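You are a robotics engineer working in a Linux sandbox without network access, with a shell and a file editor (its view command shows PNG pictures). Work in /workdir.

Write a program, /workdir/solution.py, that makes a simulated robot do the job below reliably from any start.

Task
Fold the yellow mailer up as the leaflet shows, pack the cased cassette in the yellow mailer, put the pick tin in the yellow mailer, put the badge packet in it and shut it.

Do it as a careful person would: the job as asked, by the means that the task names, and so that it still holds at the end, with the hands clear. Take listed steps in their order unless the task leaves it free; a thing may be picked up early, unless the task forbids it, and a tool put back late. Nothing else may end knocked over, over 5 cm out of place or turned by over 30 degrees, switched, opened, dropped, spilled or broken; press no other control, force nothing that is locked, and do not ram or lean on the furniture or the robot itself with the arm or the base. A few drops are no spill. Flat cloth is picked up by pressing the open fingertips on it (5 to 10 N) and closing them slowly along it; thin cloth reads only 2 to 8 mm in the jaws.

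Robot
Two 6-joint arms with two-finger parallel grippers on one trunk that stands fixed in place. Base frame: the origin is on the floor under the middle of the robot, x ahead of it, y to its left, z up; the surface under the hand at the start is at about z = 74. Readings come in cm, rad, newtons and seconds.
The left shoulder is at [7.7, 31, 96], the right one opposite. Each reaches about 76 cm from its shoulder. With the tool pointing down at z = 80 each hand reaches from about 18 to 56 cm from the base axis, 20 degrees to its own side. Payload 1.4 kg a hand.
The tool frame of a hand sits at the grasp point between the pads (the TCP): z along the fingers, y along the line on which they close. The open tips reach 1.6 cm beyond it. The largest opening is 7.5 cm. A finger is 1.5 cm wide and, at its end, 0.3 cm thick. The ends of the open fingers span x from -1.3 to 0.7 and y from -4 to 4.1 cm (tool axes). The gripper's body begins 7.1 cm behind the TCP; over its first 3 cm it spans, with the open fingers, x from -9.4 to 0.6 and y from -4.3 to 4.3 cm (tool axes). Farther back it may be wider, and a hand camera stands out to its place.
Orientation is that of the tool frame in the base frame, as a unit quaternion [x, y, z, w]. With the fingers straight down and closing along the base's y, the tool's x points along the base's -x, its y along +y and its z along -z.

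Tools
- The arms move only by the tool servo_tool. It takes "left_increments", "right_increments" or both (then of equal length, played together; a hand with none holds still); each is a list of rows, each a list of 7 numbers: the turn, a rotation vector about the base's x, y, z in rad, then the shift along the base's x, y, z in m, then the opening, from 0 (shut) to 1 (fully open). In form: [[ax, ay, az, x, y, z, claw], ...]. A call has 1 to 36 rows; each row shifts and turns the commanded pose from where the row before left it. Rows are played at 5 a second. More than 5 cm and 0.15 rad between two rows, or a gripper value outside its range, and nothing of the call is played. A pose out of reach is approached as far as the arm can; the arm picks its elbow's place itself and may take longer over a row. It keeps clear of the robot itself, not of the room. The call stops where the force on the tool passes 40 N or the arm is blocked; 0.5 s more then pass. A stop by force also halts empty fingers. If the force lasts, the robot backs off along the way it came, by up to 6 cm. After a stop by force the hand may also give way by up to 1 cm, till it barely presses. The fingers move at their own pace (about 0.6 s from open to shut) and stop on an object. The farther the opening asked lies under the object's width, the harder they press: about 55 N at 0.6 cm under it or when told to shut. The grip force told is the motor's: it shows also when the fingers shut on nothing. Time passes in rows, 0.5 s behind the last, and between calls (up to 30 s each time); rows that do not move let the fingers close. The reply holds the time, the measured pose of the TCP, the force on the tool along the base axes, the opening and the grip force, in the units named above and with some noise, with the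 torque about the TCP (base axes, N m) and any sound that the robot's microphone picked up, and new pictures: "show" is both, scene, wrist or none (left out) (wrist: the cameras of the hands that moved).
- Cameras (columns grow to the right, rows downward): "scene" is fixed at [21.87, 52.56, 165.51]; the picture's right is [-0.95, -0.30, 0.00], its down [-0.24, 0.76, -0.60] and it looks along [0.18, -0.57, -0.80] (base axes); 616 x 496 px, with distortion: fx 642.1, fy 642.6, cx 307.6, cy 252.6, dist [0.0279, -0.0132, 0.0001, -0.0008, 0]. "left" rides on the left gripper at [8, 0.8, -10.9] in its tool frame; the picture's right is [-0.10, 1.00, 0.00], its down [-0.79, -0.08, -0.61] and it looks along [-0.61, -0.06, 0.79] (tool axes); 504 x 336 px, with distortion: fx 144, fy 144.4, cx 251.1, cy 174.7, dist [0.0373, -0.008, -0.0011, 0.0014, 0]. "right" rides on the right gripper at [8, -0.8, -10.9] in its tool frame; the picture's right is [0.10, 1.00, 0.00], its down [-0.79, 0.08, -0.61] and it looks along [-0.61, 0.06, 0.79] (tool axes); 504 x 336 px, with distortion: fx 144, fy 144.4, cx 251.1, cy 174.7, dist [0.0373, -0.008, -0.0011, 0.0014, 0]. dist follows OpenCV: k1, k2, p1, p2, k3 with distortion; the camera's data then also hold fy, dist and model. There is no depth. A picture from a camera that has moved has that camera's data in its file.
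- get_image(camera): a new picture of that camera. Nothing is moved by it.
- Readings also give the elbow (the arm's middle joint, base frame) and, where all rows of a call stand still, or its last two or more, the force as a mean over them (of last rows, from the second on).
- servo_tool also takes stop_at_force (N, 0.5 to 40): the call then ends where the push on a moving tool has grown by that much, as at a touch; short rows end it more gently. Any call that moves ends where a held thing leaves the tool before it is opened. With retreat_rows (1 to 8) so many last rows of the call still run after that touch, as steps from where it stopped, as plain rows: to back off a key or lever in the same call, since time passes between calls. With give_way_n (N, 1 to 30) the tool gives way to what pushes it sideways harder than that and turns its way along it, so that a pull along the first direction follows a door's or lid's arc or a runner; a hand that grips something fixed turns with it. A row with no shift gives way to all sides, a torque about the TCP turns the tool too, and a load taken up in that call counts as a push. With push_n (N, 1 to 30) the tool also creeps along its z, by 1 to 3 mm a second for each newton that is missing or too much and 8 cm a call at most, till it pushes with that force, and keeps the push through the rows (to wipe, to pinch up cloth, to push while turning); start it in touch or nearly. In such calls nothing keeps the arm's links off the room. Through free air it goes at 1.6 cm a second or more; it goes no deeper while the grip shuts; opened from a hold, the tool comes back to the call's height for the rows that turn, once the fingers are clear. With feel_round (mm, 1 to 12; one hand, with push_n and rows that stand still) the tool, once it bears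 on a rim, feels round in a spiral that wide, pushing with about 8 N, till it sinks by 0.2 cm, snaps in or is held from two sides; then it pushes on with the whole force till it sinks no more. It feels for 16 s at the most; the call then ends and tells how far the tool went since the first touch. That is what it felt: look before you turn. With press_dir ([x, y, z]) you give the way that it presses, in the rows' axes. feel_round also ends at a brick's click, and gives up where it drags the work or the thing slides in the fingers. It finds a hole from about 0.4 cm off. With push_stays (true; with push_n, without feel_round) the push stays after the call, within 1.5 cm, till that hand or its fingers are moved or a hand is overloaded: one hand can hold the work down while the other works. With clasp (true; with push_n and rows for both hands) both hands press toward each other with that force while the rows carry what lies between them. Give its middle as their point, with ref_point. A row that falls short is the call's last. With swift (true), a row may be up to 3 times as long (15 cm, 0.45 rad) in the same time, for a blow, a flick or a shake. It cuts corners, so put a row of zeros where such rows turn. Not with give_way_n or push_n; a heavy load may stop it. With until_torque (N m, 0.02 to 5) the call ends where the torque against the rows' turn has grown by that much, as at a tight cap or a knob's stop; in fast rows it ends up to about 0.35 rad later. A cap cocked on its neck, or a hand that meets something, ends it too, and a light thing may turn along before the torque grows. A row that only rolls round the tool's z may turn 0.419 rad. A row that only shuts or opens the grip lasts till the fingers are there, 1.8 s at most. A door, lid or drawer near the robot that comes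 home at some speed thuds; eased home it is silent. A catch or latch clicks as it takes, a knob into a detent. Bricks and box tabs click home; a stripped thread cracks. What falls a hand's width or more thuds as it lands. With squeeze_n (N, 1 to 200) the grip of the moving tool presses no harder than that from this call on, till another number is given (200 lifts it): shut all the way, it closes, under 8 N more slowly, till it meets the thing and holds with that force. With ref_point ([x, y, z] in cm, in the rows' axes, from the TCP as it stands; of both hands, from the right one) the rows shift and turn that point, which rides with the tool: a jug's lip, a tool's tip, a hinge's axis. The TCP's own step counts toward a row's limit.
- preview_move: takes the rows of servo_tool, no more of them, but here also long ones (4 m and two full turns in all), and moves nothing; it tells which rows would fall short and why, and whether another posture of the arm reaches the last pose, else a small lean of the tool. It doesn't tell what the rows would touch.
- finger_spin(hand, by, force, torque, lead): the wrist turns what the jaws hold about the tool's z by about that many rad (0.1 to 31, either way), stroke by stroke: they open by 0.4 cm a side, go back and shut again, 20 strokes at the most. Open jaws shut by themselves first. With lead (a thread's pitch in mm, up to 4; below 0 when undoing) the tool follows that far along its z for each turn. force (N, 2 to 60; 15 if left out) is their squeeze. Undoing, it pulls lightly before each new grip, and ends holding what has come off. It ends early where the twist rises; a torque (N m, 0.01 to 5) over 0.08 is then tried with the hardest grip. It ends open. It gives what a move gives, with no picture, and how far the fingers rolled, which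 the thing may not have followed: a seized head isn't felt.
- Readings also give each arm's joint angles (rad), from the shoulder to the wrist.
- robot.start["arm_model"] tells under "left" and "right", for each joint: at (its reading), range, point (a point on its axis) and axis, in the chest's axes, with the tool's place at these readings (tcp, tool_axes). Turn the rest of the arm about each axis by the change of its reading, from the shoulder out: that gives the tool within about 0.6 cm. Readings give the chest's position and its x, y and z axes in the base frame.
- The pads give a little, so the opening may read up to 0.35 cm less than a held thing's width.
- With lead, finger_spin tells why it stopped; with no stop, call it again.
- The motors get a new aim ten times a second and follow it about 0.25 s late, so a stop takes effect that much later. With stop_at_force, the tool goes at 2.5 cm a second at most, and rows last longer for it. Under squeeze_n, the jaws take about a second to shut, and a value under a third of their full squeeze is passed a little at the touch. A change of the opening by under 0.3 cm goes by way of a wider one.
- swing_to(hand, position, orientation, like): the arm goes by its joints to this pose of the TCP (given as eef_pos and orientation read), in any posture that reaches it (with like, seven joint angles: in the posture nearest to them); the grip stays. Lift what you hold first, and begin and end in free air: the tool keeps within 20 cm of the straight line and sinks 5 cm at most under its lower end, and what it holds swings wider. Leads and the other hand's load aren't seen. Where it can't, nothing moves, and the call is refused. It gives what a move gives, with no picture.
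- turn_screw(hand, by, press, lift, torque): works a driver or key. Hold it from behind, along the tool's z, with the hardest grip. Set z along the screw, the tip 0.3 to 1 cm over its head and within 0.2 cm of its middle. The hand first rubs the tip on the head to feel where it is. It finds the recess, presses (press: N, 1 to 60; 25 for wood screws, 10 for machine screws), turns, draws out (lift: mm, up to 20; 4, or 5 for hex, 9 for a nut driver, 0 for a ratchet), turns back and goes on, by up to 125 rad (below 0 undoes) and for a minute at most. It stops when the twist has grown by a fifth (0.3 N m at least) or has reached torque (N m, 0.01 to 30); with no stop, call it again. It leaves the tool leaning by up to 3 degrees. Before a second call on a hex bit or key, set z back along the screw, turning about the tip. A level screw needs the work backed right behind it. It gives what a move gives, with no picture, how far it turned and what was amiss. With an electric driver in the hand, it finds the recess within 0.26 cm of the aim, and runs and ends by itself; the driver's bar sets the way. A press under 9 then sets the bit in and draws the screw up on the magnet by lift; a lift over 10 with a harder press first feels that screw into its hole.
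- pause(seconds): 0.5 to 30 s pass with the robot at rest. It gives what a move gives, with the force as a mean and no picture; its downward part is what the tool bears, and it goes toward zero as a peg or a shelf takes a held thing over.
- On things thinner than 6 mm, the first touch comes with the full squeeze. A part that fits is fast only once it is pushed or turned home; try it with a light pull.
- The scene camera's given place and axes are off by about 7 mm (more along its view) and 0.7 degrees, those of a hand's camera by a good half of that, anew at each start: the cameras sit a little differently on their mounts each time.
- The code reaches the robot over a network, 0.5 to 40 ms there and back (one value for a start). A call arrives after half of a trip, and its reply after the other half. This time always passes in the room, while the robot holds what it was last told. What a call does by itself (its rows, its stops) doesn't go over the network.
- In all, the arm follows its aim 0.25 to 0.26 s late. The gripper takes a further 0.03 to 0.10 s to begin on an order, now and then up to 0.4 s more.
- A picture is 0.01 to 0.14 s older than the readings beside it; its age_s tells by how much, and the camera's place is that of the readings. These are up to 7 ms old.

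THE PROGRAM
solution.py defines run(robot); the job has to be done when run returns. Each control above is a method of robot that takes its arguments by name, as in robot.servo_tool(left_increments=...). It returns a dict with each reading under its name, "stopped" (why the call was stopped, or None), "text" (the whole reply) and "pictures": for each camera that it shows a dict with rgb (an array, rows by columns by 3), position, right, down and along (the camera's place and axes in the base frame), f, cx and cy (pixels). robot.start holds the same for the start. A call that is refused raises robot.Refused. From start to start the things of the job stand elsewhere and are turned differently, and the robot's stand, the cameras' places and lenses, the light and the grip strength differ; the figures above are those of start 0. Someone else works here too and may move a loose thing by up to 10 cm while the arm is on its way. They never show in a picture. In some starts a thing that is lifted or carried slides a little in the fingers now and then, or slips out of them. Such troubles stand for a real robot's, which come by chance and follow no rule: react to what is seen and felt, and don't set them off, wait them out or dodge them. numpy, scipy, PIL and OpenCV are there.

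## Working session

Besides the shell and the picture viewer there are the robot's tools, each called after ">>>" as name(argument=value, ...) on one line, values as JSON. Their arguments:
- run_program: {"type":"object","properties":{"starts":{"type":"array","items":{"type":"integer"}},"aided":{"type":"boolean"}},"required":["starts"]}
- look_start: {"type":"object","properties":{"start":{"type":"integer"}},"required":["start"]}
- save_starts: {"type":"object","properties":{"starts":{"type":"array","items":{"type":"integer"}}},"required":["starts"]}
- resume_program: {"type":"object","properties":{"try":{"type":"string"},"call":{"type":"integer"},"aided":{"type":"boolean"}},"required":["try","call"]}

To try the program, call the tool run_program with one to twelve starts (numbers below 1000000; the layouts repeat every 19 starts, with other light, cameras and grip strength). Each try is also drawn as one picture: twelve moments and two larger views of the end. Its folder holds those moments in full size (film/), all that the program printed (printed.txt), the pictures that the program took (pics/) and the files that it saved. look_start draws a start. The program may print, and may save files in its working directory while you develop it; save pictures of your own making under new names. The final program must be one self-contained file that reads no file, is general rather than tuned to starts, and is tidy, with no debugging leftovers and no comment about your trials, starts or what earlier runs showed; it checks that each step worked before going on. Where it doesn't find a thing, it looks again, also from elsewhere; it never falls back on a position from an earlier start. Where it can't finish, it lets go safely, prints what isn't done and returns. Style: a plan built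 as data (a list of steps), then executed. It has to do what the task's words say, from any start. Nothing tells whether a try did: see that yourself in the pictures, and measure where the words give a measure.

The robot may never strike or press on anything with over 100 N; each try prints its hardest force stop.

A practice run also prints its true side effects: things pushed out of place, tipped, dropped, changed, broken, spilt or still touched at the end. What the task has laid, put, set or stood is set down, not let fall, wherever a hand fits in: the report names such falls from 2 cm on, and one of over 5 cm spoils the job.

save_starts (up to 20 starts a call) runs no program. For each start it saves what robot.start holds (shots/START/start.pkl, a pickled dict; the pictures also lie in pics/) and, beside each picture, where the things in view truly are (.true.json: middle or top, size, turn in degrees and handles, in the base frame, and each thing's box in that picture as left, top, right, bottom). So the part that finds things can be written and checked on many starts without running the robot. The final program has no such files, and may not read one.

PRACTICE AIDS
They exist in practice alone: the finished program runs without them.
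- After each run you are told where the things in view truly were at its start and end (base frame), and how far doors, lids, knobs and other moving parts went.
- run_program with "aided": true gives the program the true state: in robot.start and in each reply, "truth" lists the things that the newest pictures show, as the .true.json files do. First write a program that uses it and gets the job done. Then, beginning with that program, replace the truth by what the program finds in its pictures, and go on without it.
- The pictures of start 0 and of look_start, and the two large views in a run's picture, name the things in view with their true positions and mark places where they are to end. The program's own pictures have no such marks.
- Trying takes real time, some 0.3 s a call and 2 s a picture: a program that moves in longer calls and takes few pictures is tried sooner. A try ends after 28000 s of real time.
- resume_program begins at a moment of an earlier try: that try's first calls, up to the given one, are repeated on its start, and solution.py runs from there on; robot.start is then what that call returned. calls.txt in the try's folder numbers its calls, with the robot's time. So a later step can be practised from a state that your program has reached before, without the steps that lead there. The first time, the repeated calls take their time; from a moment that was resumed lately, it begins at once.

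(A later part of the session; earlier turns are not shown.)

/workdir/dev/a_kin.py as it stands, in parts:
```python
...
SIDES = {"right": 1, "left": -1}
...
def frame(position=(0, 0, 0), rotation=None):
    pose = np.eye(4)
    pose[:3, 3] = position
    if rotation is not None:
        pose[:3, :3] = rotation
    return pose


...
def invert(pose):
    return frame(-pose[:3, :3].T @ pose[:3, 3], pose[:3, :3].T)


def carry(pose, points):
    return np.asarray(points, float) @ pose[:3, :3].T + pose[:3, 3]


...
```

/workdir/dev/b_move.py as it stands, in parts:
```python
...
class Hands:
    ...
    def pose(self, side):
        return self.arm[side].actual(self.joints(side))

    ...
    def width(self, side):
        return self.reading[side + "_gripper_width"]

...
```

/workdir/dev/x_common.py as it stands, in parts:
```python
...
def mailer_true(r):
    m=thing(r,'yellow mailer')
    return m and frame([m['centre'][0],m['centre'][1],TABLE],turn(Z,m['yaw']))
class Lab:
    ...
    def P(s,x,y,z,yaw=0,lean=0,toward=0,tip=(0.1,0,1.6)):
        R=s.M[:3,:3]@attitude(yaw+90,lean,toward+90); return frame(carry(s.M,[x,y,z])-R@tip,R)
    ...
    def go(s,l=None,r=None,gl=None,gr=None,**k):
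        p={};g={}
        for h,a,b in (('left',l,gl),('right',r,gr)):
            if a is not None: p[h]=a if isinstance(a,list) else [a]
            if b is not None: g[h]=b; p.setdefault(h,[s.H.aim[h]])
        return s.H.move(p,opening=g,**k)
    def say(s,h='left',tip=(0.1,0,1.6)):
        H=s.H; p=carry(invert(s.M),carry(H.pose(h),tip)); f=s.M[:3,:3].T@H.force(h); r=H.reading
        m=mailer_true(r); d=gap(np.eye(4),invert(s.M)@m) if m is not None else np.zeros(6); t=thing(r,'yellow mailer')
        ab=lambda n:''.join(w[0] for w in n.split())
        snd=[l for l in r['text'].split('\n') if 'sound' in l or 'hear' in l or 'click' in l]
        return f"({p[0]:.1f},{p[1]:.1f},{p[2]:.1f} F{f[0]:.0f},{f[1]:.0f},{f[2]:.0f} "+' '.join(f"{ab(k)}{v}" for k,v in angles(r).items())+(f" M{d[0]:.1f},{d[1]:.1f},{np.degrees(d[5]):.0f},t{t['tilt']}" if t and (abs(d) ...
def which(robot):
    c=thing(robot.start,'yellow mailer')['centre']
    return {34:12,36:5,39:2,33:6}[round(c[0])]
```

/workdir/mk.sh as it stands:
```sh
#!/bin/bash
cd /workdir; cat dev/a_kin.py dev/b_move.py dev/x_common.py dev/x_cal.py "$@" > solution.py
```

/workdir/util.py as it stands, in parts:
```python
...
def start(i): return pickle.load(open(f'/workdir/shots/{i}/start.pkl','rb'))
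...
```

>>> run_program(starts=[12,5,2,6], aided=true)

```text
start 12: the program ran to its end; ended at 140 s after 113 calls; force stops 0; side effects: mailer is still touched; picture: runs/015_start12/film.png
truly, at the start (base frame, cm): yellow mailer middle [34.1, -0.6, 74.1], turned -107.0 degrees; cased cassette middle [41.4, -32.4, 77.4], turned -41.0 degrees; yellow mailer inside top [34.5, -0.8, 74.3], turned -107.0 degrees; pick tin middle [59.6, 20.8, 74.8], turned 5.0 degrees; badge packet middle [48.0, 32.3, 74.8], turned 97.0 degrees; yellow mailer right outer wall middle [30.2, -13.1, 74.1], turned to -0.0 degrees (shut 90.0, open 0.0); yellow mailer right wall top middle [29.1, -16.9, 74.1], turned to 0.0 degrees (shut 90.0, open 0.0); yellow mailer right inner wall middle [27.9, -20.6, 74.1], turned to 0.0 degrees (shut 90.0, open 0.0); yellow mailer right back ear middle [39.6, -14.6, 74.1], turned to 0.0 degrees (shut 90.0, open 0.0); yellow mailer right front ear middle [21.7, -9.0, 74.1], turned to -0.0 degrees (shut 90.0, open 0.0); yellow mailer back wall middle [43.2, -3.5, 74.1], turned to -0.0 degrees (shut 90.0, open 0.0); yellow mailer front wall middle [25.0, 2.2, 74.1], turned to -0.0 degrees (shut 90.0, open 0.0); red plug middle [24.4, 52.1, 74.6], turned 0.0 degrees; yellow plug middle [27.4, 51.8, 74.6], turned 0.0 degrees; blue plug middle [30.4, 47.7, 74.6], turned 0.0 degrees; yellow mailer right lid wing middle [48.9, -16.7, 74.1], turned to 0.0 degrees (shut 90.0, open 0.0)
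truly, at the end (base frame, cm): yellow mailer middle [34.3, -0.4, 74.1], turned -107.0 degrees; cased cassette middle [41.4, -32.4, 77.4], turned -41.0 degrees; yellow mailer inside top [34.7, -0.5, 74.3], turned -107.0 degrees; pick tin middle [59.6, 20.8, 74.8], turned 5.0 degrees; badge packet middle [45.3, 26.5, 74.8], turned 117.0 degrees; yellow mailer left inner wall middle [40.5, 19.6, 74.2], turned to -0.0 degrees (shut 90.0, open 0.0); yellow mailer right outer wall middle [30.5, -12.8, 74.2], turned to 0.0 degrees (shut 90.0, open 0.0); yellow mailer left wall top middle [39.4, 15.8, 74.2], turned to -0.0 degrees (shut 90.0, open 0.0); yellow mailer back wall middle [43.5, -3.2, 74.1], turned to 0.0 degrees (shut 90.0, open 0.0); yellow mailer front wall middle [25.2, 2.4, 74.2], turned to 0.0 degrees (shut 90.0, open 0.0); yellow mailer right back ear middle [39.9, -14.3, 74.2], turned to 0.0 degrees (shut 90.0, open 0.0); yellow mailer right front ear middle [21.9, -8.7, 74.2], turned to 0.0 degrees (shut 90.0, open 0.0); yellow mailer right wall top middle [29.3, -16.6, 74.2], turned to -0.0 degrees (shut 90.0, open 0.0); yellow mailer left outer wall middle [38.2, 12.0, 74.2], turned to 0.0 degrees (shut 90.0, open 0.0); yellow mailer right inner wall middle [28.1, -20.4, 74.2], turned to -0.0 degrees (shut 90.0, open 0.0); yellow mailer left front ear middle [28.8, 13.5, 74.2], turned to -0.0 degrees (shut 90.0, open 0.0)
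truly, parts that move: yellow mailer right outer wall turns from 90 (shut) to 0 (open) degrees: -0 at the start, -0 to -0 on the way, 0 at the end; yellow mailer right wall top turns from 90 (shut) to 0 (open) degrees: 0 at the start, 0 to 0 on the way, -0 at the end; yellow mailer right inner wall turns from 90 (shut) to 0 (open) degrees: 0 at the start, 0 to 0 on the way, -0 at the end; yellow mailer right back ear turns from 90 (shut) to 0 (open) degrees: 0 at the start, 0 to 0 on the way, 0 at the end; yellow mailer right front ear turns from 90 (shut) to 0 (open) degrees: -0 at the start, -0 to -0 on the way, 0 at the end; yellow mailer back wall turns from 90 (shut) to 0 (open) degrees: -0 at the start, -0 to -0 on the way, 0 at the end; yellow mailer front wall turns from 90 (shut) to 0 (open) degrees: -0 at the start, -0 to -0 on the way, 0 at the end; yellow mailer right lid wing turns from 90 (shut) to 0 (open) degrees: 0 at the start, 0 to 0 on the way, 0 at the end
1 45 z0=0.58: [-0.0,0.0,3N 1.8>10] [-0.0,0.1,9N 1.7>10] [0.1,0.0,6N 1.7>15] [-0.0,0.1,7N 1.7>11] [0.0,0.0,5N 1.6>10]
1 55 z0=0.62: [-0.1,0.1,6N 1.8>11] [-0.0,0.0,7N 1.6>10] [-0.1,-0.0,7N 1.6>9] [-0.1,0.0,8N 1.7>11] [0.1,0.1,9N 1.4>9]
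1 62 the left hand cannot reach [42. 23. 81.]
1 68 the left hand cannot reach [42. 24. 81.]
0 0 z0=0.37: [-0.3,0.0,2N 2.1>11] [0.0,0.0,4N 2.1>12] [-0.5,0.0,4N 2.1>12] [0.0,0.0,4N 2.3>13] [0.1,0.0,4N 2.2>15]
0 50 z0=0.53: [-0.3,0.0,0N 1.7>10] [-0.2,0.1,8N 1.5>11] [-0.1,0.0,9N 1.6>10] [-0.2,0.0,12N 1.6>10] [-0.1,0.1,11N 1.3>9]
0 58 z0=0.80: [-0.1,-0.0,7N 2.1>0] [1.2,0.1,3N 2.0>0] [1.2,0.3,3N 2.2>0] [1.0,0.4,4N 2.3>0] [2.0,0.3,2N 2.2>0]

start 5: the program ran to its end; ended at 192 s after 157 calls; force stops 2, the hardest at 40 N; side effects: mailer is still touched; picture: runs/015_start5/film.png
truly, at the start (base frame, cm): yellow mailer middle [36.1, -8.6, 74.1], turned -93.0 degrees; cased cassette middle [34.6, -37.5, 77.4], turned -16.0 degrees; yellow mailer inside top [36.5, -8.6, 74.3], turned -93.0 degrees; pick tin middle [32.4, 27.2, 74.8], turned 105.0 degrees; badge packet middle [51.2, 19.6, 74.8], turned -42.0 degrees; yellow mailer left inner wall middle [37.1, 12.3, 74.1], turned to 0.0 degrees (shut 90.0, open 0.0); yellow mailer left wall top middle [36.9, 8.4, 74.1], turned to 0.0 degrees (shut 90.0, open 0.0); yellow mailer left front ear middle [27.2, 3.5, 74.1], turned to -0.0 degrees (shut 90.0, open 0.0); yellow mailer left outer wall middle [36.7, 4.4, 74.1], turned to -0.0 degrees (shut 90.0, open 0.0); yellow mailer right front ear middle [26.1, -19.8, 74.1], turned to -0.0 degrees (shut 90.0, open 0.0); yellow mailer front wall middle [26.6, -8.2, 74.1], turned to -0.0 degrees (shut 90.0, open 0.0); yellow mailer right outer wall middle [35.5, -21.6, 74.1], turned to -0.0 degrees (shut 90.0, open 0.0); yellow mailer left back ear middle [46.1, 2.6, 74.1], turned to 0.0 degrees (shut 90.0, open 0.0); yellow mailer right wall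 top middle [35.3, -25.6, 74.1], turned to 0.0 degrees (shut 90.0, open 0.0); yellow mailer right inner wall middle [35.1, -29.5, 74.1], turned to 0.0 degrees (shut 90.0, open 0.0); yellow mailer right back ear middle [44.9, -20.7, 74.1], turned to 0.0 degrees (shut 90.0, open 0.0)
truly, at the end (base frame, cm): yellow mailer middle [36.4, -8.7, 74.1], turned -92.0 degrees; cased cassette middle [34.6, -37.5, 77.4], turned -16.0 degrees; yellow mailer inside top [36.8, -8.8, 74.3], turned -92.0 degrees; pick tin middle [32.4, 27.2, 74.8], turned 105.0 degrees; badge packet middle [51.2, 19.6, 74.8], turned -42.0 degrees; yellow mailer left inner wall middle [37.1, 12.2, 74.2], turned to 0.7 degrees (shut 90.0, open 0.0); yellow mailer right outer wall middle [36.0, -21.7, 74.2], turned to 0.0 degrees (shut 90.0, open 0.0); yellow mailer left wall top middle [37.0, 8.2, 74.2], turned to 0.5 degrees (shut 90.0, open 0.0); yellow mailer front wall middle [26.9, -8.4, 74.2], turned to 0.1 degrees (shut 90.0, open 0.0); yellow mailer back wall middle [46.0, -9.1, 74.1], turned to -0.0 degrees (shut 90.0, open 0.0); yellow mailer right back ear middle [45.4, -20.7, 74.2], turned to 0.0 degrees (shut 90.0, open 0.0); yellow mailer right front ear middle [26.6, -20.1, 74.2], turned to 0.0 degrees (shut 90.0, open 0.0); yellow mailer right wall top middle [35.9, -25.7, 74.2], turned to -0.0 degrees (shut 90.0, open 0.0); yellow mailer left outer wall middle [36.8, 4.3, 74.1], turned to -0.0 degrees (shut 90.0, open 0.0); yellow mailer right inner wall middle [35.7, -29.6, 74.2], turned to -0.0 degrees (shut 90.0, open 0.0); yellow mailer left front ear middle [27.4, 3.2, 74.2], turned to -0.0 degrees (shut 90.0, open 0.0)
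truly, parts that move: yellow mailer left inner wall turns from 90 (shut) to 0 (open) degrees: 0 at the start, 0 to 3.2 on the way, 0.7 at the end; yellow mailer left wall top turns from 90 (shut) to 0 (open) degrees: 0 at the start, 0 to 3.6 on the way, 0.5 at the end; yellow mailer left front ear turns from 90 (shut) to 0 (open) degrees: -0 at the start, -0 to -0 on the way, -0 at the end; yellow mailer left outer wall turns from 90 (shut) to 0 (open) degrees: -0 at the start, -0 to 5.9 on the way, -0 at the end; yellow mailer right front ear turns from 90 (shut) to 0 (open) degrees: -0 at the start, -0 to -0 on the way, 0 at the end; yellow mailer front wall turns from 90 (shut) to 0 (open) degrees: -0 at the start, -0 to 0.1 on the way, 0.1 at the end; yellow mailer right outer wall turns from 90 (shut) to 0 (open) degrees: -0 at the start, -0 to -0 on the way, 0 at the end; yellow mailer left back ear turns from 90 (shut) to 0 (open) degrees: 0 at the start, 0 to 0 on the way, 0 at the end
1 45 z0=0.23: [-0.1,0.0,6N 1.9>0] [0.3,0.1,5N 1.8>0] [0.2,0.0,7N 1.9>0] [0.4,0.0,6N 1.8>0] [0.4,0.1,10N 1.7>0]
1 55 z0=0.29: [-0.1,0.0,7N 1.7>10] [0.1,0.0,7N 1.3>9] [-0.2,0.0,13N 1.3>8] [0.0,0.0,8N 1.4>11] [0.3,-0.0,9N 0.9>6]
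1 62 z0=0.30: [-0.0,0.0,6N 1.7>9] [0.3,0.0,6N 1.3>8] [0.2,-0.0,10N 1.3>7] [0.3,0.0,5N 1.3>8] [0.9,0.0,21N 1.5>13]
1 68 z0=0.35: [-0.1,0.0,3N 1.6>9] [0.3,-0.0,7N 1.2>7] [0.3,-0.0,6N 1.2>7] [0.3,0.0,5N 1.3>8] [0.4,-0.0,11N 0.8>5]
0 0 z0=-0.03: [-1.4,0.0,6N 1.4>2] [-1.1,0.0,6N 1.3>8] [-1.6,0.0,7N 1.3>8] [-0.9,0.0,5N 1.3>8] [-0.6,0.0,4N 1.2>9]
0 50 z0=0.21: [-0.6,-0.0,4N 1.3>8] [-0.1,0.0,2N 1.0>6] [-0.2,-0.0,4N 1.1>7] [-0.1,-0.0,10N 1.0>6] [0.2,-0.0,9N 0.7>4]
0 58 z0=0.25: [-0.5,-0.0,5N 1.3>2] [0.2,-0.0,5N 1.0>7] [0.0,-0.0,11N 1.0>7] [-0.4,0.5,0N 1.8>2] [0.0,0.2,0N 2.0>1]

start 2: the program ran to its end; ended at 167 s after 135 calls; force stops 0; side effects: mailer is still touched; picture: runs/015_start2/film.png
truly, at the start (base frame, cm): yellow mailer middle [39.2, -10.0, 74.1], turned -94.0 degrees; cased cassette middle [56.4, -41.2, 77.4], turned 9.0 degrees; yellow mailer inside top [39.6, -10.0, 74.3], turned -94.0 degrees; pick tin middle [47.0, 20.6, 74.8], turned 130.0 degrees; badge packet middle [68.9, 9.6, 74.8], turned -46.0 degrees; red plug middle [34.4, 37.1, 74.6], turned 0.0 degrees; yellow plug middle [37.4, 36.8, 74.6], turned 0.0 degrees; yellow mailer right front ear middle [28.9, -20.9, 74.1], turned to -0.0 degrees (shut 90.0, open 0.0); yellow mailer front wall middle [29.7, -9.3, 74.1], turned to -0.0 degrees (shut 90.0, open 0.0); blue plug middle [40.4, 32.7, 74.6], turned 0.0 degrees; yellow mailer right outer wall middle [38.2, -23.0, 74.1], turned to -0.0 degrees (shut 90.0, open 0.0); yellow mailer right wall top middle [37.9, -27.0, 74.1], turned to 0.0 degrees (shut 90.0, open 0.0); purple plug middle [43.4, 31.1, 74.6], turned 0.0 degrees; yellow mailer right inner wall middle [37.6, -30.9, 74.1], turned to 0.0 degrees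 (shut 90.0, open 0.0); yellow mailer left front ear middle [30.7, 2.3, 74.1], turned to -0.0 degrees (shut 90.0, open 0.0); yellow mailer right back ear middle [47.7, -22.3, 74.1], turned to 0.0 degrees (shut 90.0, open 0.0)
truly, at the end (base frame, cm): yellow mailer middle [39.6, -10.4, 74.1], turned -94.0 degrees; cased cassette middle [56.4, -41.2, 77.4], turned 9.0 degrees; yellow mailer inside top [40.0, -10.4, 74.3], turned -94.0 degrees; pick tin middle [47.0, 20.6, 74.8], turned 130.0 degrees; badge packet middle [68.9, 9.6, 74.8], turned -46.0 degrees; yellow mailer right inner wall middle [38.2, -31.3, 74.3], turned to 1.0 degrees (shut 90.0, open 0.0); yellow mailer left outer wall middle [40.4, 2.6, 74.2], turned to 0.0 degrees (shut 90.0, open 0.0); yellow mailer right wall top middle [38.4, -27.3, 74.2], turned to 0.9 degrees (shut 90.0, open 0.0); yellow mailer back wall middle [49.1, -11.0, 74.1], turned to 0.0 degrees (shut 90.0, open 0.0); yellow mailer front wall middle [30.1, -9.8, 74.2], turned to 0.0 degrees (shut 90.0, open 0.0); yellow mailer left back ear middle [49.7, 0.6, 74.2], turned to 0.0 degrees (shut 90.0, open 0.0); yellow mailer left front ear middle [31.0, 1.8, 74.2], turned to 0.0 degrees (shut 90.0, open 0.0); yellow mailer left wall top middle [40.7, 6.5, 74.2], turned to -0.0 degrees (shut 90.0, open 0.0); yellow mailer right outer wall middle [38.7, -23.4, 74.1], turned to -0.0 degrees (shut 90.0, open 0.0); yellow mailer left inner wall middle [41.0, 10.5, 74.2], turned to -0.0 degrees (shut 90.0, open 0.0); yellow mailer right back ear middle [48.2, -22.6, 74.2], turned to 0.0 degrees (shut 90.0, open 0.0)
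truly, parts that move: yellow mailer right front ear turns from 90 (shut) to 0 (open) degrees: -0 at the start, -0 to -0 on the way, 0 at the end; yellow mailer front wall turns from 90 (shut) to 0 (open) degrees: -0 at the start, -0 to -0 on the way, 0 at the end; yellow mailer right outer wall turns from 90 (shut) to 0 (open) degrees: -0 at the start, -0 to 6.5 on the way, -0 at the end; yellow mailer right wall top turns from 90 (shut) to 0 (open) degrees: 0 at the start, 0 to 6.2 on the way, 0.9 at the end; yellow mailer right inner wall turns from 90 (shut) to 0 (open) degrees: 0 at the start, 0 to 6.1 on the way, 1 at the end; yellow mailer left front ear turns from 90 (shut) to 0 (open) degrees: -0 at the start, -0 to -0 on the way, 0 at the end; yellow mailer right back ear turns from 90 (shut) to 0 (open) degrees: 0 at the start, 0 to 0 on the way, 0 at the end; yellow mailer left outer wall turns from 90 (shut) to 0 (open) degrees: -0 at the start, -0 to -0 on the way, 0 at the end
1 45 z0=0.52: [-0.0,0.1,4N 2.0>0] [0.4,0.0,6N 2.0>0] [0.0,0.0,5N 2.1>0] [0.4,0.0,6N 2.1>0] [0.5,0.1,6N 2.1>0]
1 55 z0=0.59: [0.0,0.1,6N 2.1>2] [0.7,0.0,4N 1.8>13] [0.2,0.0,7N 1.6>9] [0.4,0.1,7N 1.6>10] [0.5,0.0,10N 1.3>9]
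1 62 z0=0.58: [0.1,0.1,4N 1.7>10] [0.4,0.0,8N 1.3>8] [0.3,0.0,7N 1.4>8] [0.4,0.0,5N 1.4>10] [0.5,0.1,9N 1.0>5]
1 68 the right hand cannot reach [ 37. -36.  
0 0 z0=0.22: [0.1,0.0,3N 2.0>1] [-0.1,-0.0,4N 2.0>12] [-0.1,-0.0,3N 2.0>12] [0.3,0.0,4N 1.9>12] [0.4,-0.0,5N 2.0>14]
0 50 z0=0.50: [0.1,0.1,6N 1.5>9] [0.4,0.1,8N 1.2>7] [0.4,0.0,9N 1.1>6] [0.4,0.0,10N 1.1>8] [0.4,0.0,11N 0.8>6]
0 58 z0=0.54: [0.2,0.0,6N 1.4>9] [0.4,-0.0,9N 0.9>7] [0.4,-0.0,11N 0.9>7] [0.3,0.0,11N 1.1>9] [0.4,-0.0,17N 0.7>4]

start 6: the program ran to its end; ended at 193 s after 157 calls; force stops 0; side effects: mailer is still touched; picture: runs/015_start6/film.png
truly, at the start (base frame, cm): yellow mailer middle [32.6, -3.9, 74.1], turned -103.0 degrees; cased cassette middle [50.3, -36.3, 77.4], turned -44.0 degrees; yellow mailer inside top [33.0, -3.9, 74.3], turned -103.0 degrees; pick tin middle [27.3, 22.3, 74.8], turned -118.0 degrees; badge packet middle [37.1, 27.4, 74.8], turned -1.0 degrees; yellow mailer right outer wall middle [29.5, -16.5, 74.1], turned to -0.0 degrees (shut 90.0, open 0.0); yellow mailer right wall top middle [28.6, -20.4, 74.1], turned to 0.0 degrees (shut 90.0, open 0.0); yellow mailer right back ear middle [39.0, -17.4, 74.1], turned to 0.0 degrees (shut 90.0, open 0.0); yellow mailer right front ear middle [20.7, -13.0, 74.1], turned to -0.0 degrees (shut 90.0, open 0.0); yellow mailer left front ear middle [26.1, 9.7, 74.1], turned to -0.0 degrees (shut 90.0, open 0.0); yellow mailer left wall top middle [36.5, 12.7, 74.1], turned to 0.0 degrees (shut 90.0, open 0.0); yellow mailer right inner wall middle [27.7, -24.2, 74.1], turned to 0.0 degrees (shut 90.0, open 0.0); yellow mailer left outer wall middle [35.6, 8.8, 74.1], turned to -0.0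 degrees (shut 90.0, open 0.0); yellow mailer back wall middle [41.9, -6.1, 74.1], turned to -0.0 degrees (shut 90.0, open 0.0); yellow mailer left inner wall middle [37.4, 16.5, 74.1], turned to 0.0 degrees (shut 90.0, open 0.0); yellow mailer front wall middle [23.3, -1.6, 74.1], turned to -0.0 degrees (shut 90.0, open 0.0)
truly, at the end (base frame, cm): yellow mailer middle [32.8, -4.3, 74.1], turned -103.0 degrees; cased cassette middle [50.3, -36.3, 77.4], turned -44.0 degrees; yellow mailer inside top [33.2, -4.4, 74.3], turned -103.0 degrees; pick tin middle [27.3, 22.3, 74.8], turned -118.0 degrees; badge packet middle [37.1, 27.4, 74.8], turned -1.0 degrees; yellow mailer left outer wall middle [35.9, 8.4, 74.2], turned to 0.0 degrees (shut 90.0, open 0.0); yellow mailer back wall middle [42.2, -6.5, 74.1], turned to 0.0 degrees (shut 90.0, open 0.0); yellow mailer front wall middle [23.6, -2.1, 74.1], turned to 0.0 degrees (shut 90.0, open 0.0); yellow mailer left back ear middle [44.7, 4.9, 74.2], turned to 0.0 degrees (shut 90.0, open 0.0); yellow mailer left front ear middle [26.4, 9.2, 74.2], turned to 0.0 degrees (shut 90.0, open 0.0); yellow mailer left wall top middle [36.8, 12.2, 74.2], turned to -0.0 degrees (shut 90.0, open 0.0); yellow mailer left inner wall middle [37.7, 16.1, 74.2], turned to -0.0 degrees (shut 90.0, open 0.0); yellow mailer right outer wall middle [29.8, -16.9, 74.1], turned to 0.0 degrees (shut 90.0, open 0.0); yellow mailer right back ear middle [39.3, -17.8, 74.2], turned to 0.0 degrees (shut 90.0, open 0.0); yellow mailer right inner wall middle [28.0, -24.6, 74.2], turned to -0.0 degrees (shut 90.0, open 0.0); yellow mailer lid middle [51.3, -8.7, 74.2], turned to -0.0 degrees (shut 90.0, open 0.0)
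truly, parts that move: yellow mailer right outer wall turns from 90 (shut) to 0 (open) degrees: -0 at the start, -0 to -0 on the way, 0 at the end; yellow mailer right wall top turns from 90 (shut) to 0 (open) degrees: 0 at the start, 0 to 0 on the way, -0 at the end; yellow mailer right back ear turns from 90 (shut) to 0 (open) degrees: 0 at the start, 0 to 0 on the way, 0 at the end; yellow mailer right front ear turns from 90 (shut) to 0 (open) degrees: -0 at the start, -0 to -0 on the way, -0 at the end; yellow mailer left front ear turns from 90 (shut) to 0 (open) degrees: -0 at the start, -0 to -0 on the way, 0 at the end; yellow mailer left wall top turns from 90 (shut) to 0 (open) degrees: 0 at the start, 0 to 0 on the way, -0 at the end; yellow mailer right inner wall turns from 90 (shut) to 0 (open) degrees: 0 at the start, 0 to 0 on the way, -0 at the end; yellow mailer left outer wall turns from 90 (shut) to 0 (open) degrees: -0 at the start, -0 to -0 on the way, 0 at the end
1 45 z0=2.28: [0.7,2.5,0N 5.0>0] [1.3,2.5,1N 5.0>0] [1.3,2.0,0N 5.0>0] [1.3,2.4,3N 4.9>0] [2.0,2.4,2N 5.0>0]
1 55 z0=3.64: [0.5,3.9,2N 6.3>0] [1.3,3.9,2N 6.4>0] [1.3,3.4,4N 6.4>0] [1.2,3.9,2N 6.4>0] [2.0,3.9,1N 6.5>0]
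1 62 z0=4.73: [0.6,5.0,5N 7.7>0] [1.2,5.0,2N 7.5>0] [1.1,4.5,3N 7.6>0] [1.1,5.0,3N 7.5>0] [1.8,5.0,1N 7.5>0]
1 68 z0=5.88: [0.3,6.0,4N 8.6>0] [1.0,6.1,6N 8.5>0] [0.9,5.5,3N 8.6>0] [1.0,6.1,1N 8.6>0] [1.6,6.1,1N 8.6>0]
0 0 z0=5.85: [0.3,6.0,1N 8.5>0] [1.0,6.1,2N 8.6>0] [0.9,5.6,1N 8.5>0] [0.8,6.0,1N 8.6>0] [1.7,6.0,3N 8.5>0]
0 50 z0=5.93: [0.0,6.0,0N 8.5>0] [0.8,6.1,4N 8.5>0] [0.8,5.6,1N 8.6>0] [0.7,6.1,3N 8.7>0] [1.4,6.1,1N 8.6>0]
0 58 z0=7.36: [-0.0,7.5,4N 10.0>0] [0.6,7.6,2N 10.1>0] [0.6,7.0,2N 10.0>0] [0.5,7.5,3N 10.0>0] [1.2,7.5,3N 10.0>0]
```

```bash
cd /workdir; cat > dev/x8.py <<'E'
def run(robot):
    n=which(robot); L=Lab(robot,n); P=L.P; H=L.H; go=L.go
    rad=np.radians
    go(P(-20,0,8,0,0,0),P(6,1,8,90,35,90),0,1)
    go(r=P(6,1,0.2,90,35,90))
    go(r=[H.aim['right']],rest=3,push_n=18,push_stays=True,press_dir=[0,0,-1])
    depth,step={12:(1.6,0.6),5:(1.6,2),2:(2.5,0.6),6:(2.5,2)}[n]
    for name,hinge,out,ln,yaw,top in (('chain',(-17,0),(-1,0),7.25,0,60),('bear',(-9,9),(-1,0),5.35,0,50),('front',(-5,-5.9),(0,-1),7.25,-90,50)):
      try:
        L.M=mailer_true(H.reading)
        tip=(0.05,-0.3 if yaw==0 else 0.3,1.6)
        def Q(r,a,dz=0): return P(hinge[0]+out[0]*r*np.cos(rad(a)),hinge[1]+out[1]*r*np.cos(rad(a)),r*np.sin(rad(a))+dz,yaw,0,0,tip)
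        at=lambda:carry(invert(L.M),carry(H.pose('left'),tip))
        go(l=[Q(ln+1,0,8),Q(ln+1,0,2)]); go(l=Q(ln+1,0,-0.5),step=1.5,rest=1); z0=at()[2]
        go(l=Q(ln-depth,0,z0-0.2),step=0.6); o=L.say(tip=tip)
        rows=np.arange(1,int(rad(top)*ln/step)+1); rows=rows/rows[-1]*top
        go(l=[Q(ln-depth,a,z0+0.1) for a in rows],step=4,show='both'); o+=L.say(tip=tip)
        go(l=[Q(ln+2,top-10),Q(ln+3,20)]); o+=L.say(tip=tip); print(name,round(z0,2),o)
        go(l=Q(ln+3,0,9))
      except Trouble as e: print(name,str(e)[:40])
E
./mk.sh dev/x8.py
```

```text
(no output)
```

>>> run_program(starts=[12,5,2,6], aided=true)

```text
start 12: the program ran to its end; ended at 34 s after 21 calls; force stops 1, the hardest at 40 N; side effects: mailer is still touched; picture: runs/016_start12/film.png
truly, at the start (base frame, cm): yellow mailer middle [34.1, -0.6, 74.1], turned -107.0 degrees; cased cassette middle [41.4, -32.4, 77.4], turned -41.0 degrees; yellow mailer inside top [34.5, -0.8, 74.3], turned -107.0 degrees; pick tin middle [59.6, 20.8, 74.8], turned 5.0 degrees; badge packet middle [48.0, 32.3, 74.8], turned 97.0 degrees; yellow mailer right outer wall middle [30.2, -13.1, 74.1], turned to -0.0 degrees (shut 90.0, open 0.0); yellow mailer right wall top middle [29.1, -16.9, 74.1], turned to 0.0 degrees (shut 90.0, open 0.0); yellow mailer right inner wall middle [27.9, -20.6, 74.1], turned to 0.0 degrees (shut 90.0, open 0.0); yellow mailer right back ear middle [39.6, -14.6, 74.1], turned to 0.0 degrees (shut 90.0, open 0.0); yellow mailer right front ear middle [21.7, -9.0, 74.1], turned to -0.0 degrees (shut 90.0, open 0.0); yellow mailer back wall middle [43.2, -3.5, 74.1], turned to -0.0 degrees (shut 90.0, open 0.0); yellow mailer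 front wall middle [25.0, 2.2, 74.1], turned to -0.0 degrees (shut 90.0, open 0.0); red plug middle [24.4, 52.1, 74.6], turned 0.0 degrees; yellow plug middle [27.4, 51.8, 74.6], turned 0.0 degrees; blue plug middle [30.4, 47.7, 74.6], turned 0.0 degrees; yellow mailer right lid wing middle [48.9, -16.7, 74.1], turned to 0.0 degrees (shut 90.0, open 0.0)
truly, at the end (base frame, cm): yellow mailer middle [35.4, 1.2, 74.1], turned -107.0 degrees; cased cassette middle [41.4, -32.4, 77.4], turned -41.0 degrees; yellow mailer inside top [35.7, 1.1, 74.3], turned -107.0 degrees; pick tin middle [59.6, 20.8, 74.8], turned 5.0 degrees; badge packet middle [48.0, 32.3, 74.8], turned 97.0 degrees; yellow mailer right outer wall middle [31.6, -11.3, 74.1], turned to 0.0 degrees (shut 90.0, open 0.0); yellow mailer right back ear middle [41.0, -12.7, 74.2], turned to 0.0 degrees (shut 90.0, open 0.0); yellow mailer right wall top middle [30.4, -15.1, 74.2], turned to -0.0 degrees (shut 90.0, open 0.0); yellow mailer back wall middle [44.5, -1.6, 74.1], turned to 0.0 degrees (shut 90.0, open 0.0); yellow mailer right front ear middle [23.0, -7.2, 74.2], turned to 0.0 degrees (shut 90.0, open 0.0); yellow mailer front wall middle [26.2, 3.9, 74.2], turned to 0.1 degrees (shut 90.0, open 0.0); yellow mailer right inner wall middle [29.3, -18.8, 74.2], turned to -0.0 degrees (shut 90.0, open 0.0); yellow mailer left front ear middle [29.7, 15.0, 74.2], turned to -0.0 degrees (shut 90.0, open 0.0); yellow mailer right lid wing middle [50.3, -14.8, 74.2], turned to 0.0 degrees (shut 90.0, open 0.0); yellow mailer lid middle [53.5, -4.3, 74.2], turned to -0.0 degrees (shut 90.0, open 0.0); yellow mailer left outer wall middle [39.1, 13.6, 74.2], turned to 0.2 degrees (shut 90.0, open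 0.0)
truly, parts that move: yellow mailer right outer wall turns from 90 (shut) to 0 (open) degrees: -0 at the start, -0 to -0 on the way, 0 at the end; yellow mailer right wall top turns from 90 (shut) to 0 (open) degrees: 0 at the start, 0 to 0 on the way, -0 at the end; yellow mailer right inner wall turns from 90 (shut) to 0 (open) degrees: 0 at the start, 0 to 0 on the way, -0 at the end; yellow mailer right back ear turns from 90 (shut) to 0 (open) degrees: 0 at the start, 0 to 0 on the way, 0 at the end; yellow mailer right front ear turns from 90 (shut) to 0 (open) degrees: -0 at the start, -0 to -0 on the way, 0 at the end; yellow mailer back wall turns from 90 (shut) to 0 (open) degrees: -0 at the start, -0 to -0 on the way, 0 at the end; yellow mailer front wall turns from 90 (shut) to 0 (open) degrees: -0 at the start, -0 to 0.1 on the way, 0.1 at the end; yellow mailer right lid wing turns from 90 (shut) to 0 (open) degrees: 0 at the start, 0 to 0 on the way, 0 at the end
chain 0.42 (-24.8,-0.2,0.5 F-5,7,-2  M-0.8,0.2,0,t0)(-22.5,-0.2,5.8 F-6,6,1 liw25 lwt22 M-0.8,0.2,0,t0)(-27.1,-0.2,3.9 F0,1,1 liw7 lwt5 M-0.9,0.2,0,t0)
bear 0.36 (-14.5,8.9,0.5 F-3,-3,0 lbe1 lwt5 liw7 M-0.2,0.0,0,t0)(-13.8,8.8,2.9 F-4,-1,-1 lbe26 lwt5 liw7 M-0.2,0.0,0,t0)(-17.4,8.9,3.1 F0,6,0 lbe6 lwt5 liw7 M-0.2,0.1,0,t0)
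front 3.29 (-5.2,-11.9,6.5 F-1,-3,0 lwt5)(-5.1,-9.7,11.3 F2,4,-0 )(-5.1,-15.7,7.3 F3,5,0  M-0.2,0.0,0,t0)

start 5: the program ran to its end; ended at 30 s after 21 calls; force stops 0; side effects: mailer is still touched; picture: runs/016_start5/film.png
truly, at the start (base frame, cm): yellow mailer middle [36.1, -8.6, 74.1], turned -93.0 degrees; cased cassette middle [34.6, -37.5, 77.4], turned -16.0 degrees; yellow mailer inside top [36.5, -8.6, 74.3], turned -93.0 degrees; pick tin middle [32.4, 27.2, 74.8], turned 105.0 degrees; badge packet middle [51.2, 19.6, 74.8], turned -42.0 degrees; yellow mailer left inner wall middle [37.1, 12.3, 74.1], turned to 0.0 degrees (shut 90.0, open 0.0); yellow mailer left wall top middle [36.9, 8.4, 74.1], turned to 0.0 degrees (shut 90.0, open 0.0); yellow mailer left front ear middle [27.2, 3.5, 74.1], turned to -0.0 degrees (shut 90.0, open 0.0); yellow mailer left outer wall middle [36.7, 4.4, 74.1], turned to -0.0 degrees (shut 90.0, open 0.0); yellow mailer right front ear middle [26.1, -19.8, 74.1], turned to -0.0 degrees (shut 90.0, open 0.0); yellow mailer front wall middle [26.6, -8.2, 74.1], turned to -0.0 degrees (shut 90.0, open 0.0); yellow mailer right outer wall middle [35.5, -21.6, 74.1], turned to -0.0 degrees (shut 90.0, open 0.0); yellow mailer left back ear middle [46.1, 2.6, 74.1], turned to 0.0 degrees (shut 90.0, open 0.0); yellow mailer right wall top middle [35.3, -25.6, 74.1], turned to 0.0 degrees (shut 90.0, open 0.0); yellow mailer right inner wall middle [35.1, -29.5, 74.1], turned to 0.0 degrees (shut 90.0, open 0.0); yellow mailer right back ear middle [44.9, -20.7, 74.1], turned to 0.0 degrees (shut 90.0, open 0.0)
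truly, at the end (base frame, cm): yellow mailer middle [36.6, -8.3, 74.1], turned -93.0 degrees; cased cassette middle [34.6, -37.5, 77.4], turned -16.0 degrees; yellow mailer inside top [37.0, -8.3, 74.3], turned -93.0 degrees; pick tin middle [32.4, 27.2, 74.8], turned 105.0 degrees; badge packet middle [51.2, 19.6, 74.8], turned -42.0 degrees; yellow mailer right outer wall middle [35.9, -21.2, 74.1], turned to 0.0 degrees (shut 90.0, open 0.0); yellow mailer right back ear middle [45.3, -20.4, 74.2], turned to 0.0 degrees (shut 90.0, open 0.0); yellow mailer right wall top middle [35.6, -25.2, 74.2], turned to -0.0 degrees (shut 90.0, open 0.0); yellow mailer back wall middle [46.2, -8.8, 74.1], turned to 0.0 degrees (shut 90.0, open 0.0); yellow mailer right front ear middle [26.5, -19.3, 74.2], turned to 0.0 degrees (shut 90.0, open 0.0); yellow mailer front wall middle [27.1, -7.7, 74.2], turned to 1.1 degrees (shut 90.0, open 0.0); yellow mailer right inner wall middle [35.4, -29.1, 74.2], turned to -0.0 degrees (shut 90.0, open 0.0); yellow mailer left front ear middle [27.9, 3.9, 74.2], turned to 0.0 degrees (shut 90.0, open 0.0); yellow mailer right lid wing middle [54.9, -20.3, 74.2], turned to 0.0 degrees (shut 90.0, open 0.0); yellow mailer lid middle [55.5, -9.4, 74.2], turned to -0.0 degrees (shut 90.0, open 0.0); yellow mailer left outer wall middle [37.4, 4.7, 74.2], turned to 0.6 degrees (shut 90.0, open 0.0)
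truly, parts that move: yellow mailer left inner wall turns from 90 (shut) to 0 (open) degrees: 0 at the start, -0.7 to 0 on the way, -0.7 at the end; yellow mailer left wall top turns from 90 (shut) to 0 (open) degrees: 0 at the start, -0.6 to 0 on the way, -0.4 at the end; yellow mailer left front ear turns from 90 (shut) to 0 (open) degrees: -0 at the start, -0 to -0 on the way, 0 at the end; yellow mailer left outer wall turns from 90 (shut) to 0 (open) degrees: -0 at the start, -0 to 0.7 on the way, 0.6 at the end; yellow mailer right front ear turns from 90 (shut) to 0 (open) degrees: -0 at the start, -0 to -0 on the way, 0 at the end; yellow mailer front wall turns from 90 (shut) to 0 (open) degrees: -0 at the start, -0 to 1.1 on the way, 1.1 at the end; yellow mailer right outer wall turns from 90 (shut) to 0 (open) degrees: -0 at the start, -0 to -0 on the way, 0 at the end; yellow mailer left back ear turns from 90 (shut) to 0 (open) degrees: 0 at the start, 0 to 0 on the way, -0 at the end
chain 0.04 (-23.9,-0.1,0.0 F-4,-2,1 )(-21.2,-0.5,4.8 F-1,-0,-0 liw-1 low1)(-26.9,0.2,3.7 F1,3,2 liw-1 low1)
bear -0.01 (-14.0,9.3,0.0 F-1,6,0 liw-1)(-11.7,9.2,3.2 F-2,-4,1 liw-1)(-17.3,9.1,2.4 F5,11,-1 liw-1)
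front -0.1 (-5.4,-12.7,-0.1 F-2,-4,1  M-0.2,0.2,0,t0)(-5.1,-10.0,4.0 F-1,-1,-1 fw1 M-0.2,0.3,0,t0)(-5.1,-15.8,3.5 F-1,1,1 fw1 M-0.2,0.3,0,t0)

start 2: the program ran to its end; ended at 27 s after 15 calls; force stops 0; side effects: mailer is still touched; picture: runs/016_start2/film.png
truly, at the start (base frame, cm): yellow mailer middle [39.2, -10.0, 74.1], turned -94.0 degrees; cased cassette middle [56.4, -41.2, 77.4], turned 9.0 degrees; yellow mailer inside top [39.6, -10.0, 74.3], turned -94.0 degrees; pick tin middle [47.0, 20.6, 74.8], turned 130.0 degrees; badge packet middle [68.9, 9.6, 74.8], turned -46.0 degrees; red plug middle [34.4, 37.1, 74.6], turned 0.0 degrees; yellow plug middle [37.4, 36.8, 74.6], turned 0.0 degrees; yellow mailer right front ear middle [28.9, -20.9, 74.1], turned to -0.0 degrees (shut 90.0, open 0.0); yellow mailer front wall middle [29.7, -9.3, 74.1], turned to -0.0 degrees (shut 90.0, open 0.0); blue plug middle [40.4, 32.7, 74.6], turned 0.0 degrees; yellow mailer right outer wall middle [38.2, -23.0, 74.1], turned to -0.0 degrees (shut 90.0, open 0.0); yellow mailer right wall top middle [37.9, -27.0, 74.1], turned to 0.0 degrees (shut 90.0, open 0.0); purple plug middle [43.4, 31.1, 74.6], turned 0.0 degrees; yellow mailer right inner wall middle [37.6, -30.9, 74.1], turned to 0.0 degrees (shut 90.0, open 0.0); yellow mailer left front ear middle [30.7, 2.3, 74.1], turned to -0.0 degrees (shut 90.0, open 0.0); yellow mailer right back ear middle [47.7, -22.3, 74.1], turned to 0.0 degrees (shut 90.0, open 0.0)
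truly, at the end (base frame, cm): yellow mailer middle [40.2, -9.5, 74.1], turned -96.0 degrees; cased cassette middle [56.4, -41.2, 77.4], turned 9.0 degrees; yellow mailer inside top [40.6, -9.5, 74.3], turned -96.0 degrees; pick tin middle [47.0, 20.6, 74.8], turned 130.0 degrees; badge packet middle [68.9, 9.6, 74.8], turned -46.0 degrees; yellow mailer right outer wall middle [38.9, -22.4, 74.1], turned to 0.0 degrees (shut 90.0, open 0.0); yellow mailer right back ear middle [48.4, -22.0, 74.2], turned to 0.0 degrees (shut 90.0, open 0.0); yellow mailer right wall top middle [38.5, -26.4, 74.2], turned to 0.0 degrees (shut 90.0, open 0.0); yellow mailer back wall middle [49.7, -10.4, 74.1], turned to 0.0 degrees (shut 90.0, open 0.0); yellow mailer right front ear middle [29.7, -20.2, 74.2], turned to 0.0 degrees (shut 90.0, open 0.0); yellow mailer front wall middle [30.7, -8.6, 74.2], turned to 1.2 degrees (shut 90.0, open 0.0); yellow mailer right inner wall middle [38.2, -30.3, 74.2], turned to 0.0 degrees (shut 90.0, open 0.0); yellow mailer left front ear middle [31.9, 3.0, 74.2], turned to 0.0 degrees (shut 90.0, open 0.0); yellow mailer right lid wing middle [58.0, -22.2, 74.2], turned to 0.0 degrees (shut 90.0, open 0.0); yellow mailer lid middle [59.0, -11.3, 74.2], turned to -0.0 degrees (shut 90.0, open 0.0); yellow mailer left outer wall middle [41.4, 3.4, 74.2], turned to 0.0 degrees (shut 90.0, open 0.0)
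truly, parts that move: yellow mailer right front ear turns from 90 (shut) to 0 (open) degrees: -0 at the start, -0 to -0 on the way, 0 at the end; yellow mailer front wall turns from 90 (shut) to 0 (open) degrees: -0 at the start, -0 to 1.2 on the way, 1.2 at the end; yellow mailer right outer wall turns from 90 (shut) to 0 (open) degrees: -0 at the start, -0 to -0 on the way, 0 at the end; yellow mailer right wall top turns from 90 (shut) to 0 (open) degrees: 0 at the start, 0 to 0 on the way, 0 at the end; yellow mailer right inner wall turns from 90 (shut) to 0 (open) degrees: 0 at the start, 0 to 0 on the way, 0 at the end; yellow mailer left front ear turns from 90 (shut) to 0 (open) degrees: -0 at the start, -0 to -0 on the way, 0 at the end; yellow mailer right back ear turns from 90 (shut) to 0 (open) degrees: 0 at the start, 0 to 0 on the way, 0 at the end; yellow mailer left inner wall turns from 90 (shut) to 0 (open) degrees: 0 at the start, -0.5 to 14.9 on the way, -0.4 at the end
chain -0.05 (-23.8,0.1,-0.0 F-4,-1,2  M-0.1,0.2,0,t0)(-22.8,-0.0,3.9 F-7,-1,1 liw15 lwt15 low1 M-0.1,0.2,0,t0)(-27.0,0.3,3.7 F1,5,-1  M-0.1,0.2,0,t0)
bear the left hand cannot reach [48.  9. 84.]
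front -0.28 (-5.2,-12.3,-0.5 F-3,-6,2  M-0.2,0.5,-1,t0)(-5.0,-9.3,2.9 F0,-1,-1 fw1 M-0.3,0.7,-2,t0)(-4.9,-15.5,3.5 F3,1,0 fw1 M-0.3,0.7,-2,t0)

start 6: the program ran to its end; ended at 31 s after 21 calls; force stops 0; side effects: mailer is still touched; picture: runs/016_start6/film.png
truly, at the start (base frame, cm): yellow mailer middle [32.6, -3.9, 74.1], turned -103.0 degrees; cased cassette middle [50.3, -36.3, 77.4], turned -44.0 degrees; yellow mailer inside top [33.0, -3.9, 74.3], turned -103.0 degrees; pick tin middle [27.3, 22.3, 74.8], turned -118.0 degrees; badge packet middle [37.1, 27.4, 74.8], turned -1.0 degrees; yellow mailer right outer wall middle [29.5, -16.5, 74.1], turned to -0.0 degrees (shut 90.0, open 0.0); yellow mailer right wall top middle [28.6, -20.4, 74.1], turned to 0.0 degrees (shut 90.0, open 0.0); yellow mailer right back ear middle [39.0, -17.4, 74.1], turned to 0.0 degrees (shut 90.0, open 0.0); yellow mailer right front ear middle [20.7, -13.0, 74.1], turned to -0.0 degrees (shut 90.0, open 0.0); yellow mailer left front ear middle [26.1, 9.7, 74.1], turned to -0.0 degrees (shut 90.0, open 0.0); yellow mailer left wall top middle [36.5, 12.7, 74.1], turned to 0.0 degrees (shut 90.0, open 0.0); yellow mailer right inner wall middle [27.7, -24.2, 74.1], turned to 0.0 degrees (shut 90.0, open 0.0); yellow mailer left outer wall middle [35.6, 8.8, 74.1], turned to -0.0 degrees (shut 90.0, open 0.0); yellow mailer back wall middle [41.9, -6.1, 74.1], turned to -0.0 degrees (shut 90.0, open 0.0); yellow mailer left inner wall middle [37.4, 16.5, 74.1], turned to 0.0 degrees (shut 90.0, open 0.0); yellow mailer front wall middle [23.3, -1.6, 74.1], turned to -0.0 degrees (shut 90.0, open 0.0)
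truly, at the end (base frame, cm): yellow mailer middle [33.0, -3.3, 74.1], turned -104.0 degrees; cased cassette middle [50.3, -36.3, 77.4], turned -44.0 degrees; yellow mailer inside top [33.4, -3.4, 74.3], turned -104.0 degrees; pick tin middle [27.3, 22.3, 74.8], turned -118.0 degrees; badge packet middle [37.1, 27.4, 74.8], turned -1.0 degrees; yellow mailer right outer wall middle [29.9, -16.0, 74.1], turned to 0.0 degrees (shut 90.0, open 0.0); yellow mailer right back ear middle [39.4, -16.9, 74.2], turned to 0.0 degrees (shut 90.0, open 0.0); yellow mailer back wall middle [42.3, -5.6, 74.2], turned to 0.0 degrees (shut 90.0, open 0.0); yellow mailer right wall top middle [29.0, -19.8, 74.2], turned to 0.0 degrees (shut 90.0, open 0.0); yellow mailer right front ear middle [21.1, -12.4, 74.2], turned to 0.0 degrees (shut 90.0, open 0.0); yellow mailer front wall middle [23.7, -1.1, 74.2], turned to 0.1 degrees (shut 90.0, open 0.0); yellow mailer right inner wall middle [28.0, -23.6, 74.2], turned to -0.0 degrees (shut 90.0, open 0.0); yellow mailer left front ear middle [26.6, 10.2, 74.2], turned to -0.0 degrees (shut 90.0, open 0.0); yellow mailer right lid wing middle [48.8, -18.4, 74.2], turned to 0.0 degrees (shut 90.0, open 0.0); yellow mailer lid middle [51.4, -7.8, 74.2], turned to -0.0 degrees (shut 90.0, open 0.0); yellow mailer left outer wall middle [36.1, 9.3, 74.2], turned to 0.1 degrees (shut 90.0, open 0.0)
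truly, parts that move: yellow mailer right outer wall turns from 90 (shut) to 0 (open) degrees: -0 at the start, -0 to -0 on the way, 0 at the end; yellow mailer right wall top turns from 90 (shut) to 0 (open) degrees: 0 at the start, 0 to 0 on the way, 0 at the end; yellow mailer right back ear turns from 90 (shut) to 0 (open) degrees: 0 at the start, 0 to 0 on the way, 0 at the end; yellow mailer right front ear turns from 90 (shut) to 0 (open) degrees: -0 at the start, -0 to -0 on the way, 0 at the end; yellow mailer left front ear turns from 90 (shut) to 0 (open) degrees: -0 at the start, -0 to -0 on the way, -0 at the end; yellow mailer left wall top turns from 90 (shut) to 0 (open) degrees: 0 at the start, 0 to 15.9 on the way, 0.6 at the end; yellow mailer right inner wall turns from 90 (shut) to 0 (open) degrees: 0 at the start, 0 to 0 on the way, -0 at the end; yellow mailer left outer wall turns from 90 (shut) to 0 (open) degrees: -0 at the start, -0 to 0.1 on the way, 0.1 at the end
chain -0.09 (-24.0,0.0,-0.1 F-5,-1,1 )(-22.4,-0.0,4.4 F-8,-0,2 liw22 lwt16)(-26.8,0.1,3.8 F0,-2,2 liw5)
bear -0.03 (-14.1,9.2,-0.1 F-8,-11,1 liw5)(-14.0,9.2,1.2 F-7,-7,0 lbe14 liw5)(-17.1,8.6,2.5 F-0,-3,-1 liw5)
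front 4.36 (-4.8,-10.8,7.7 F-0,-1,-2 )(-4.8,-9.1,11.7 F-3,-6,-1 )(-5.1,-15.4,7.2 F0,2,2 )
```

```bash
cd /workdir; cat > dev/x9.py <<'E'
def run(robot):
    n=which(robot); L=Lab(robot,n); P=L.P; go=L.go; H=L.H; LOG=[]
    old=H.play
    def play(c,o,**k):
        r=old(c,o,**k); LOG.append(({s:H.command[s] for s in SIDES},{k:v for k,v in H.reading.items() if k!='pictures'})); return r
    H.play=play
    try: body(robot,n,L,P,go,H)
    finally: pickle.dump((robot.start['arm_model'],robot.start['chest position'],LOG),open('log.pkl','wb'))
def body(robot,n,L,P,go,H):
    rad=np.radians; S=L.say
    go(P(-18,-9,8,0,45,-90),P(4.3,3.6,6,0,8,0),0,1)
    go(r=P(4.3,3.6,0.5,0,8,0))
    for z in (-0.5,-1.2,-1.8): go(r=P(4.3,3.6,z,0,8,0)); print(S('right'))
    L.M=mailer_true(H.reading)
    Q=lambda x,y,z,lean=52:P(x,y,z,0,lean,-90)
    E=lambda a,r,y=-10:Q(-9-r*np.cos(rad(a)),y,0.25+r*np.sin(rad(a)))
    go(l=[E(30,8),Q(-15.6,-10,-0.3)],step=2,rest=1); o=S()
    go(l=Q(-12.8,-10,0),step=0.5); o+=S()
    top=70 if n==5 else 110
    go(l=[E(a,3.9) for a in range(12,top+1,12)],step=0.8); o+=S()
    go(l=[E(70,4),E(45,6.5),Q(-16,-10,2)],step=1.5); o+=S(); print('lift',o)
    s=5.5
    Wp=lambda a,s,off:(-(5.9+s*np.cos(rad(a))+off*np.sin(rad(a))),0.15+s*np.sin(rad(a))-off*np.cos(rad(a)))
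    if n==5:
        go(l=[Q(-15,-11.4,0.2),Q(-9.6,-11.4,0.2)],step=1); print('in',S())
        for a,x in ((20,-9.6),(40,-9.3),(60,-8.5),(80,-7.5)): go(l=Q(x,*Wp(a,s,0.3)),step=0.7); print(a,S())
        go(l=[Q(-10,*Wp(40,s,1)),Q(-15,-14,5)],step=1.5); print('off',S())
    else:
        G=lambda x,a,nn,ln=0:P(x,*Wp(a,5,-nn),0,ln,0)
        go(l=[Q(-15,-10,8,30),G(-10.5,0,7)],gl=0.8)
        go(l=G(-10.5,0,2),step=2)
        go(l=G(-9,0,2),gl=0,step=0.5,rest=4,squeeze_n=12); print('pinch',S(),H.width('left'))
        for a in (20,40,60,80): go(l=G(-9,a,2,a/4),step=0.7); print(a,S())
        go(gl=0.4,rest=2); print('open',S())
        go(l=frame(H.aim['left'][:3,3]+[0,0,5],H.aim['left'][:3,:3]),show='both'); print('off',S())
    N=lambda x,y,z,ln=30:P(x,y,z,-90,ln,-90)
    go(l=[N(-10,-13.5,10),N(-5.5,-13.5,8)],gl=0); go(l=N(-5.5,-13.3,3.5),step=2); print('front',S())
    go(l=N(-5.5,-6.3,4.5),step=1,show='both'); print(90,S())
    for a in (120,150,170,185): go(l=N(-5.5,*Wp(a,s,0.4)),step=0.8,show='both' if a==185 else None); print(a,S())
    go(l=[N(-5.5,*Wp(a,s,0.4)) for a in (150,120,90,65)],step=1.5,show='both'); print(S())
E
./mk.sh dev/x9.py
```

```text
(no output)
```

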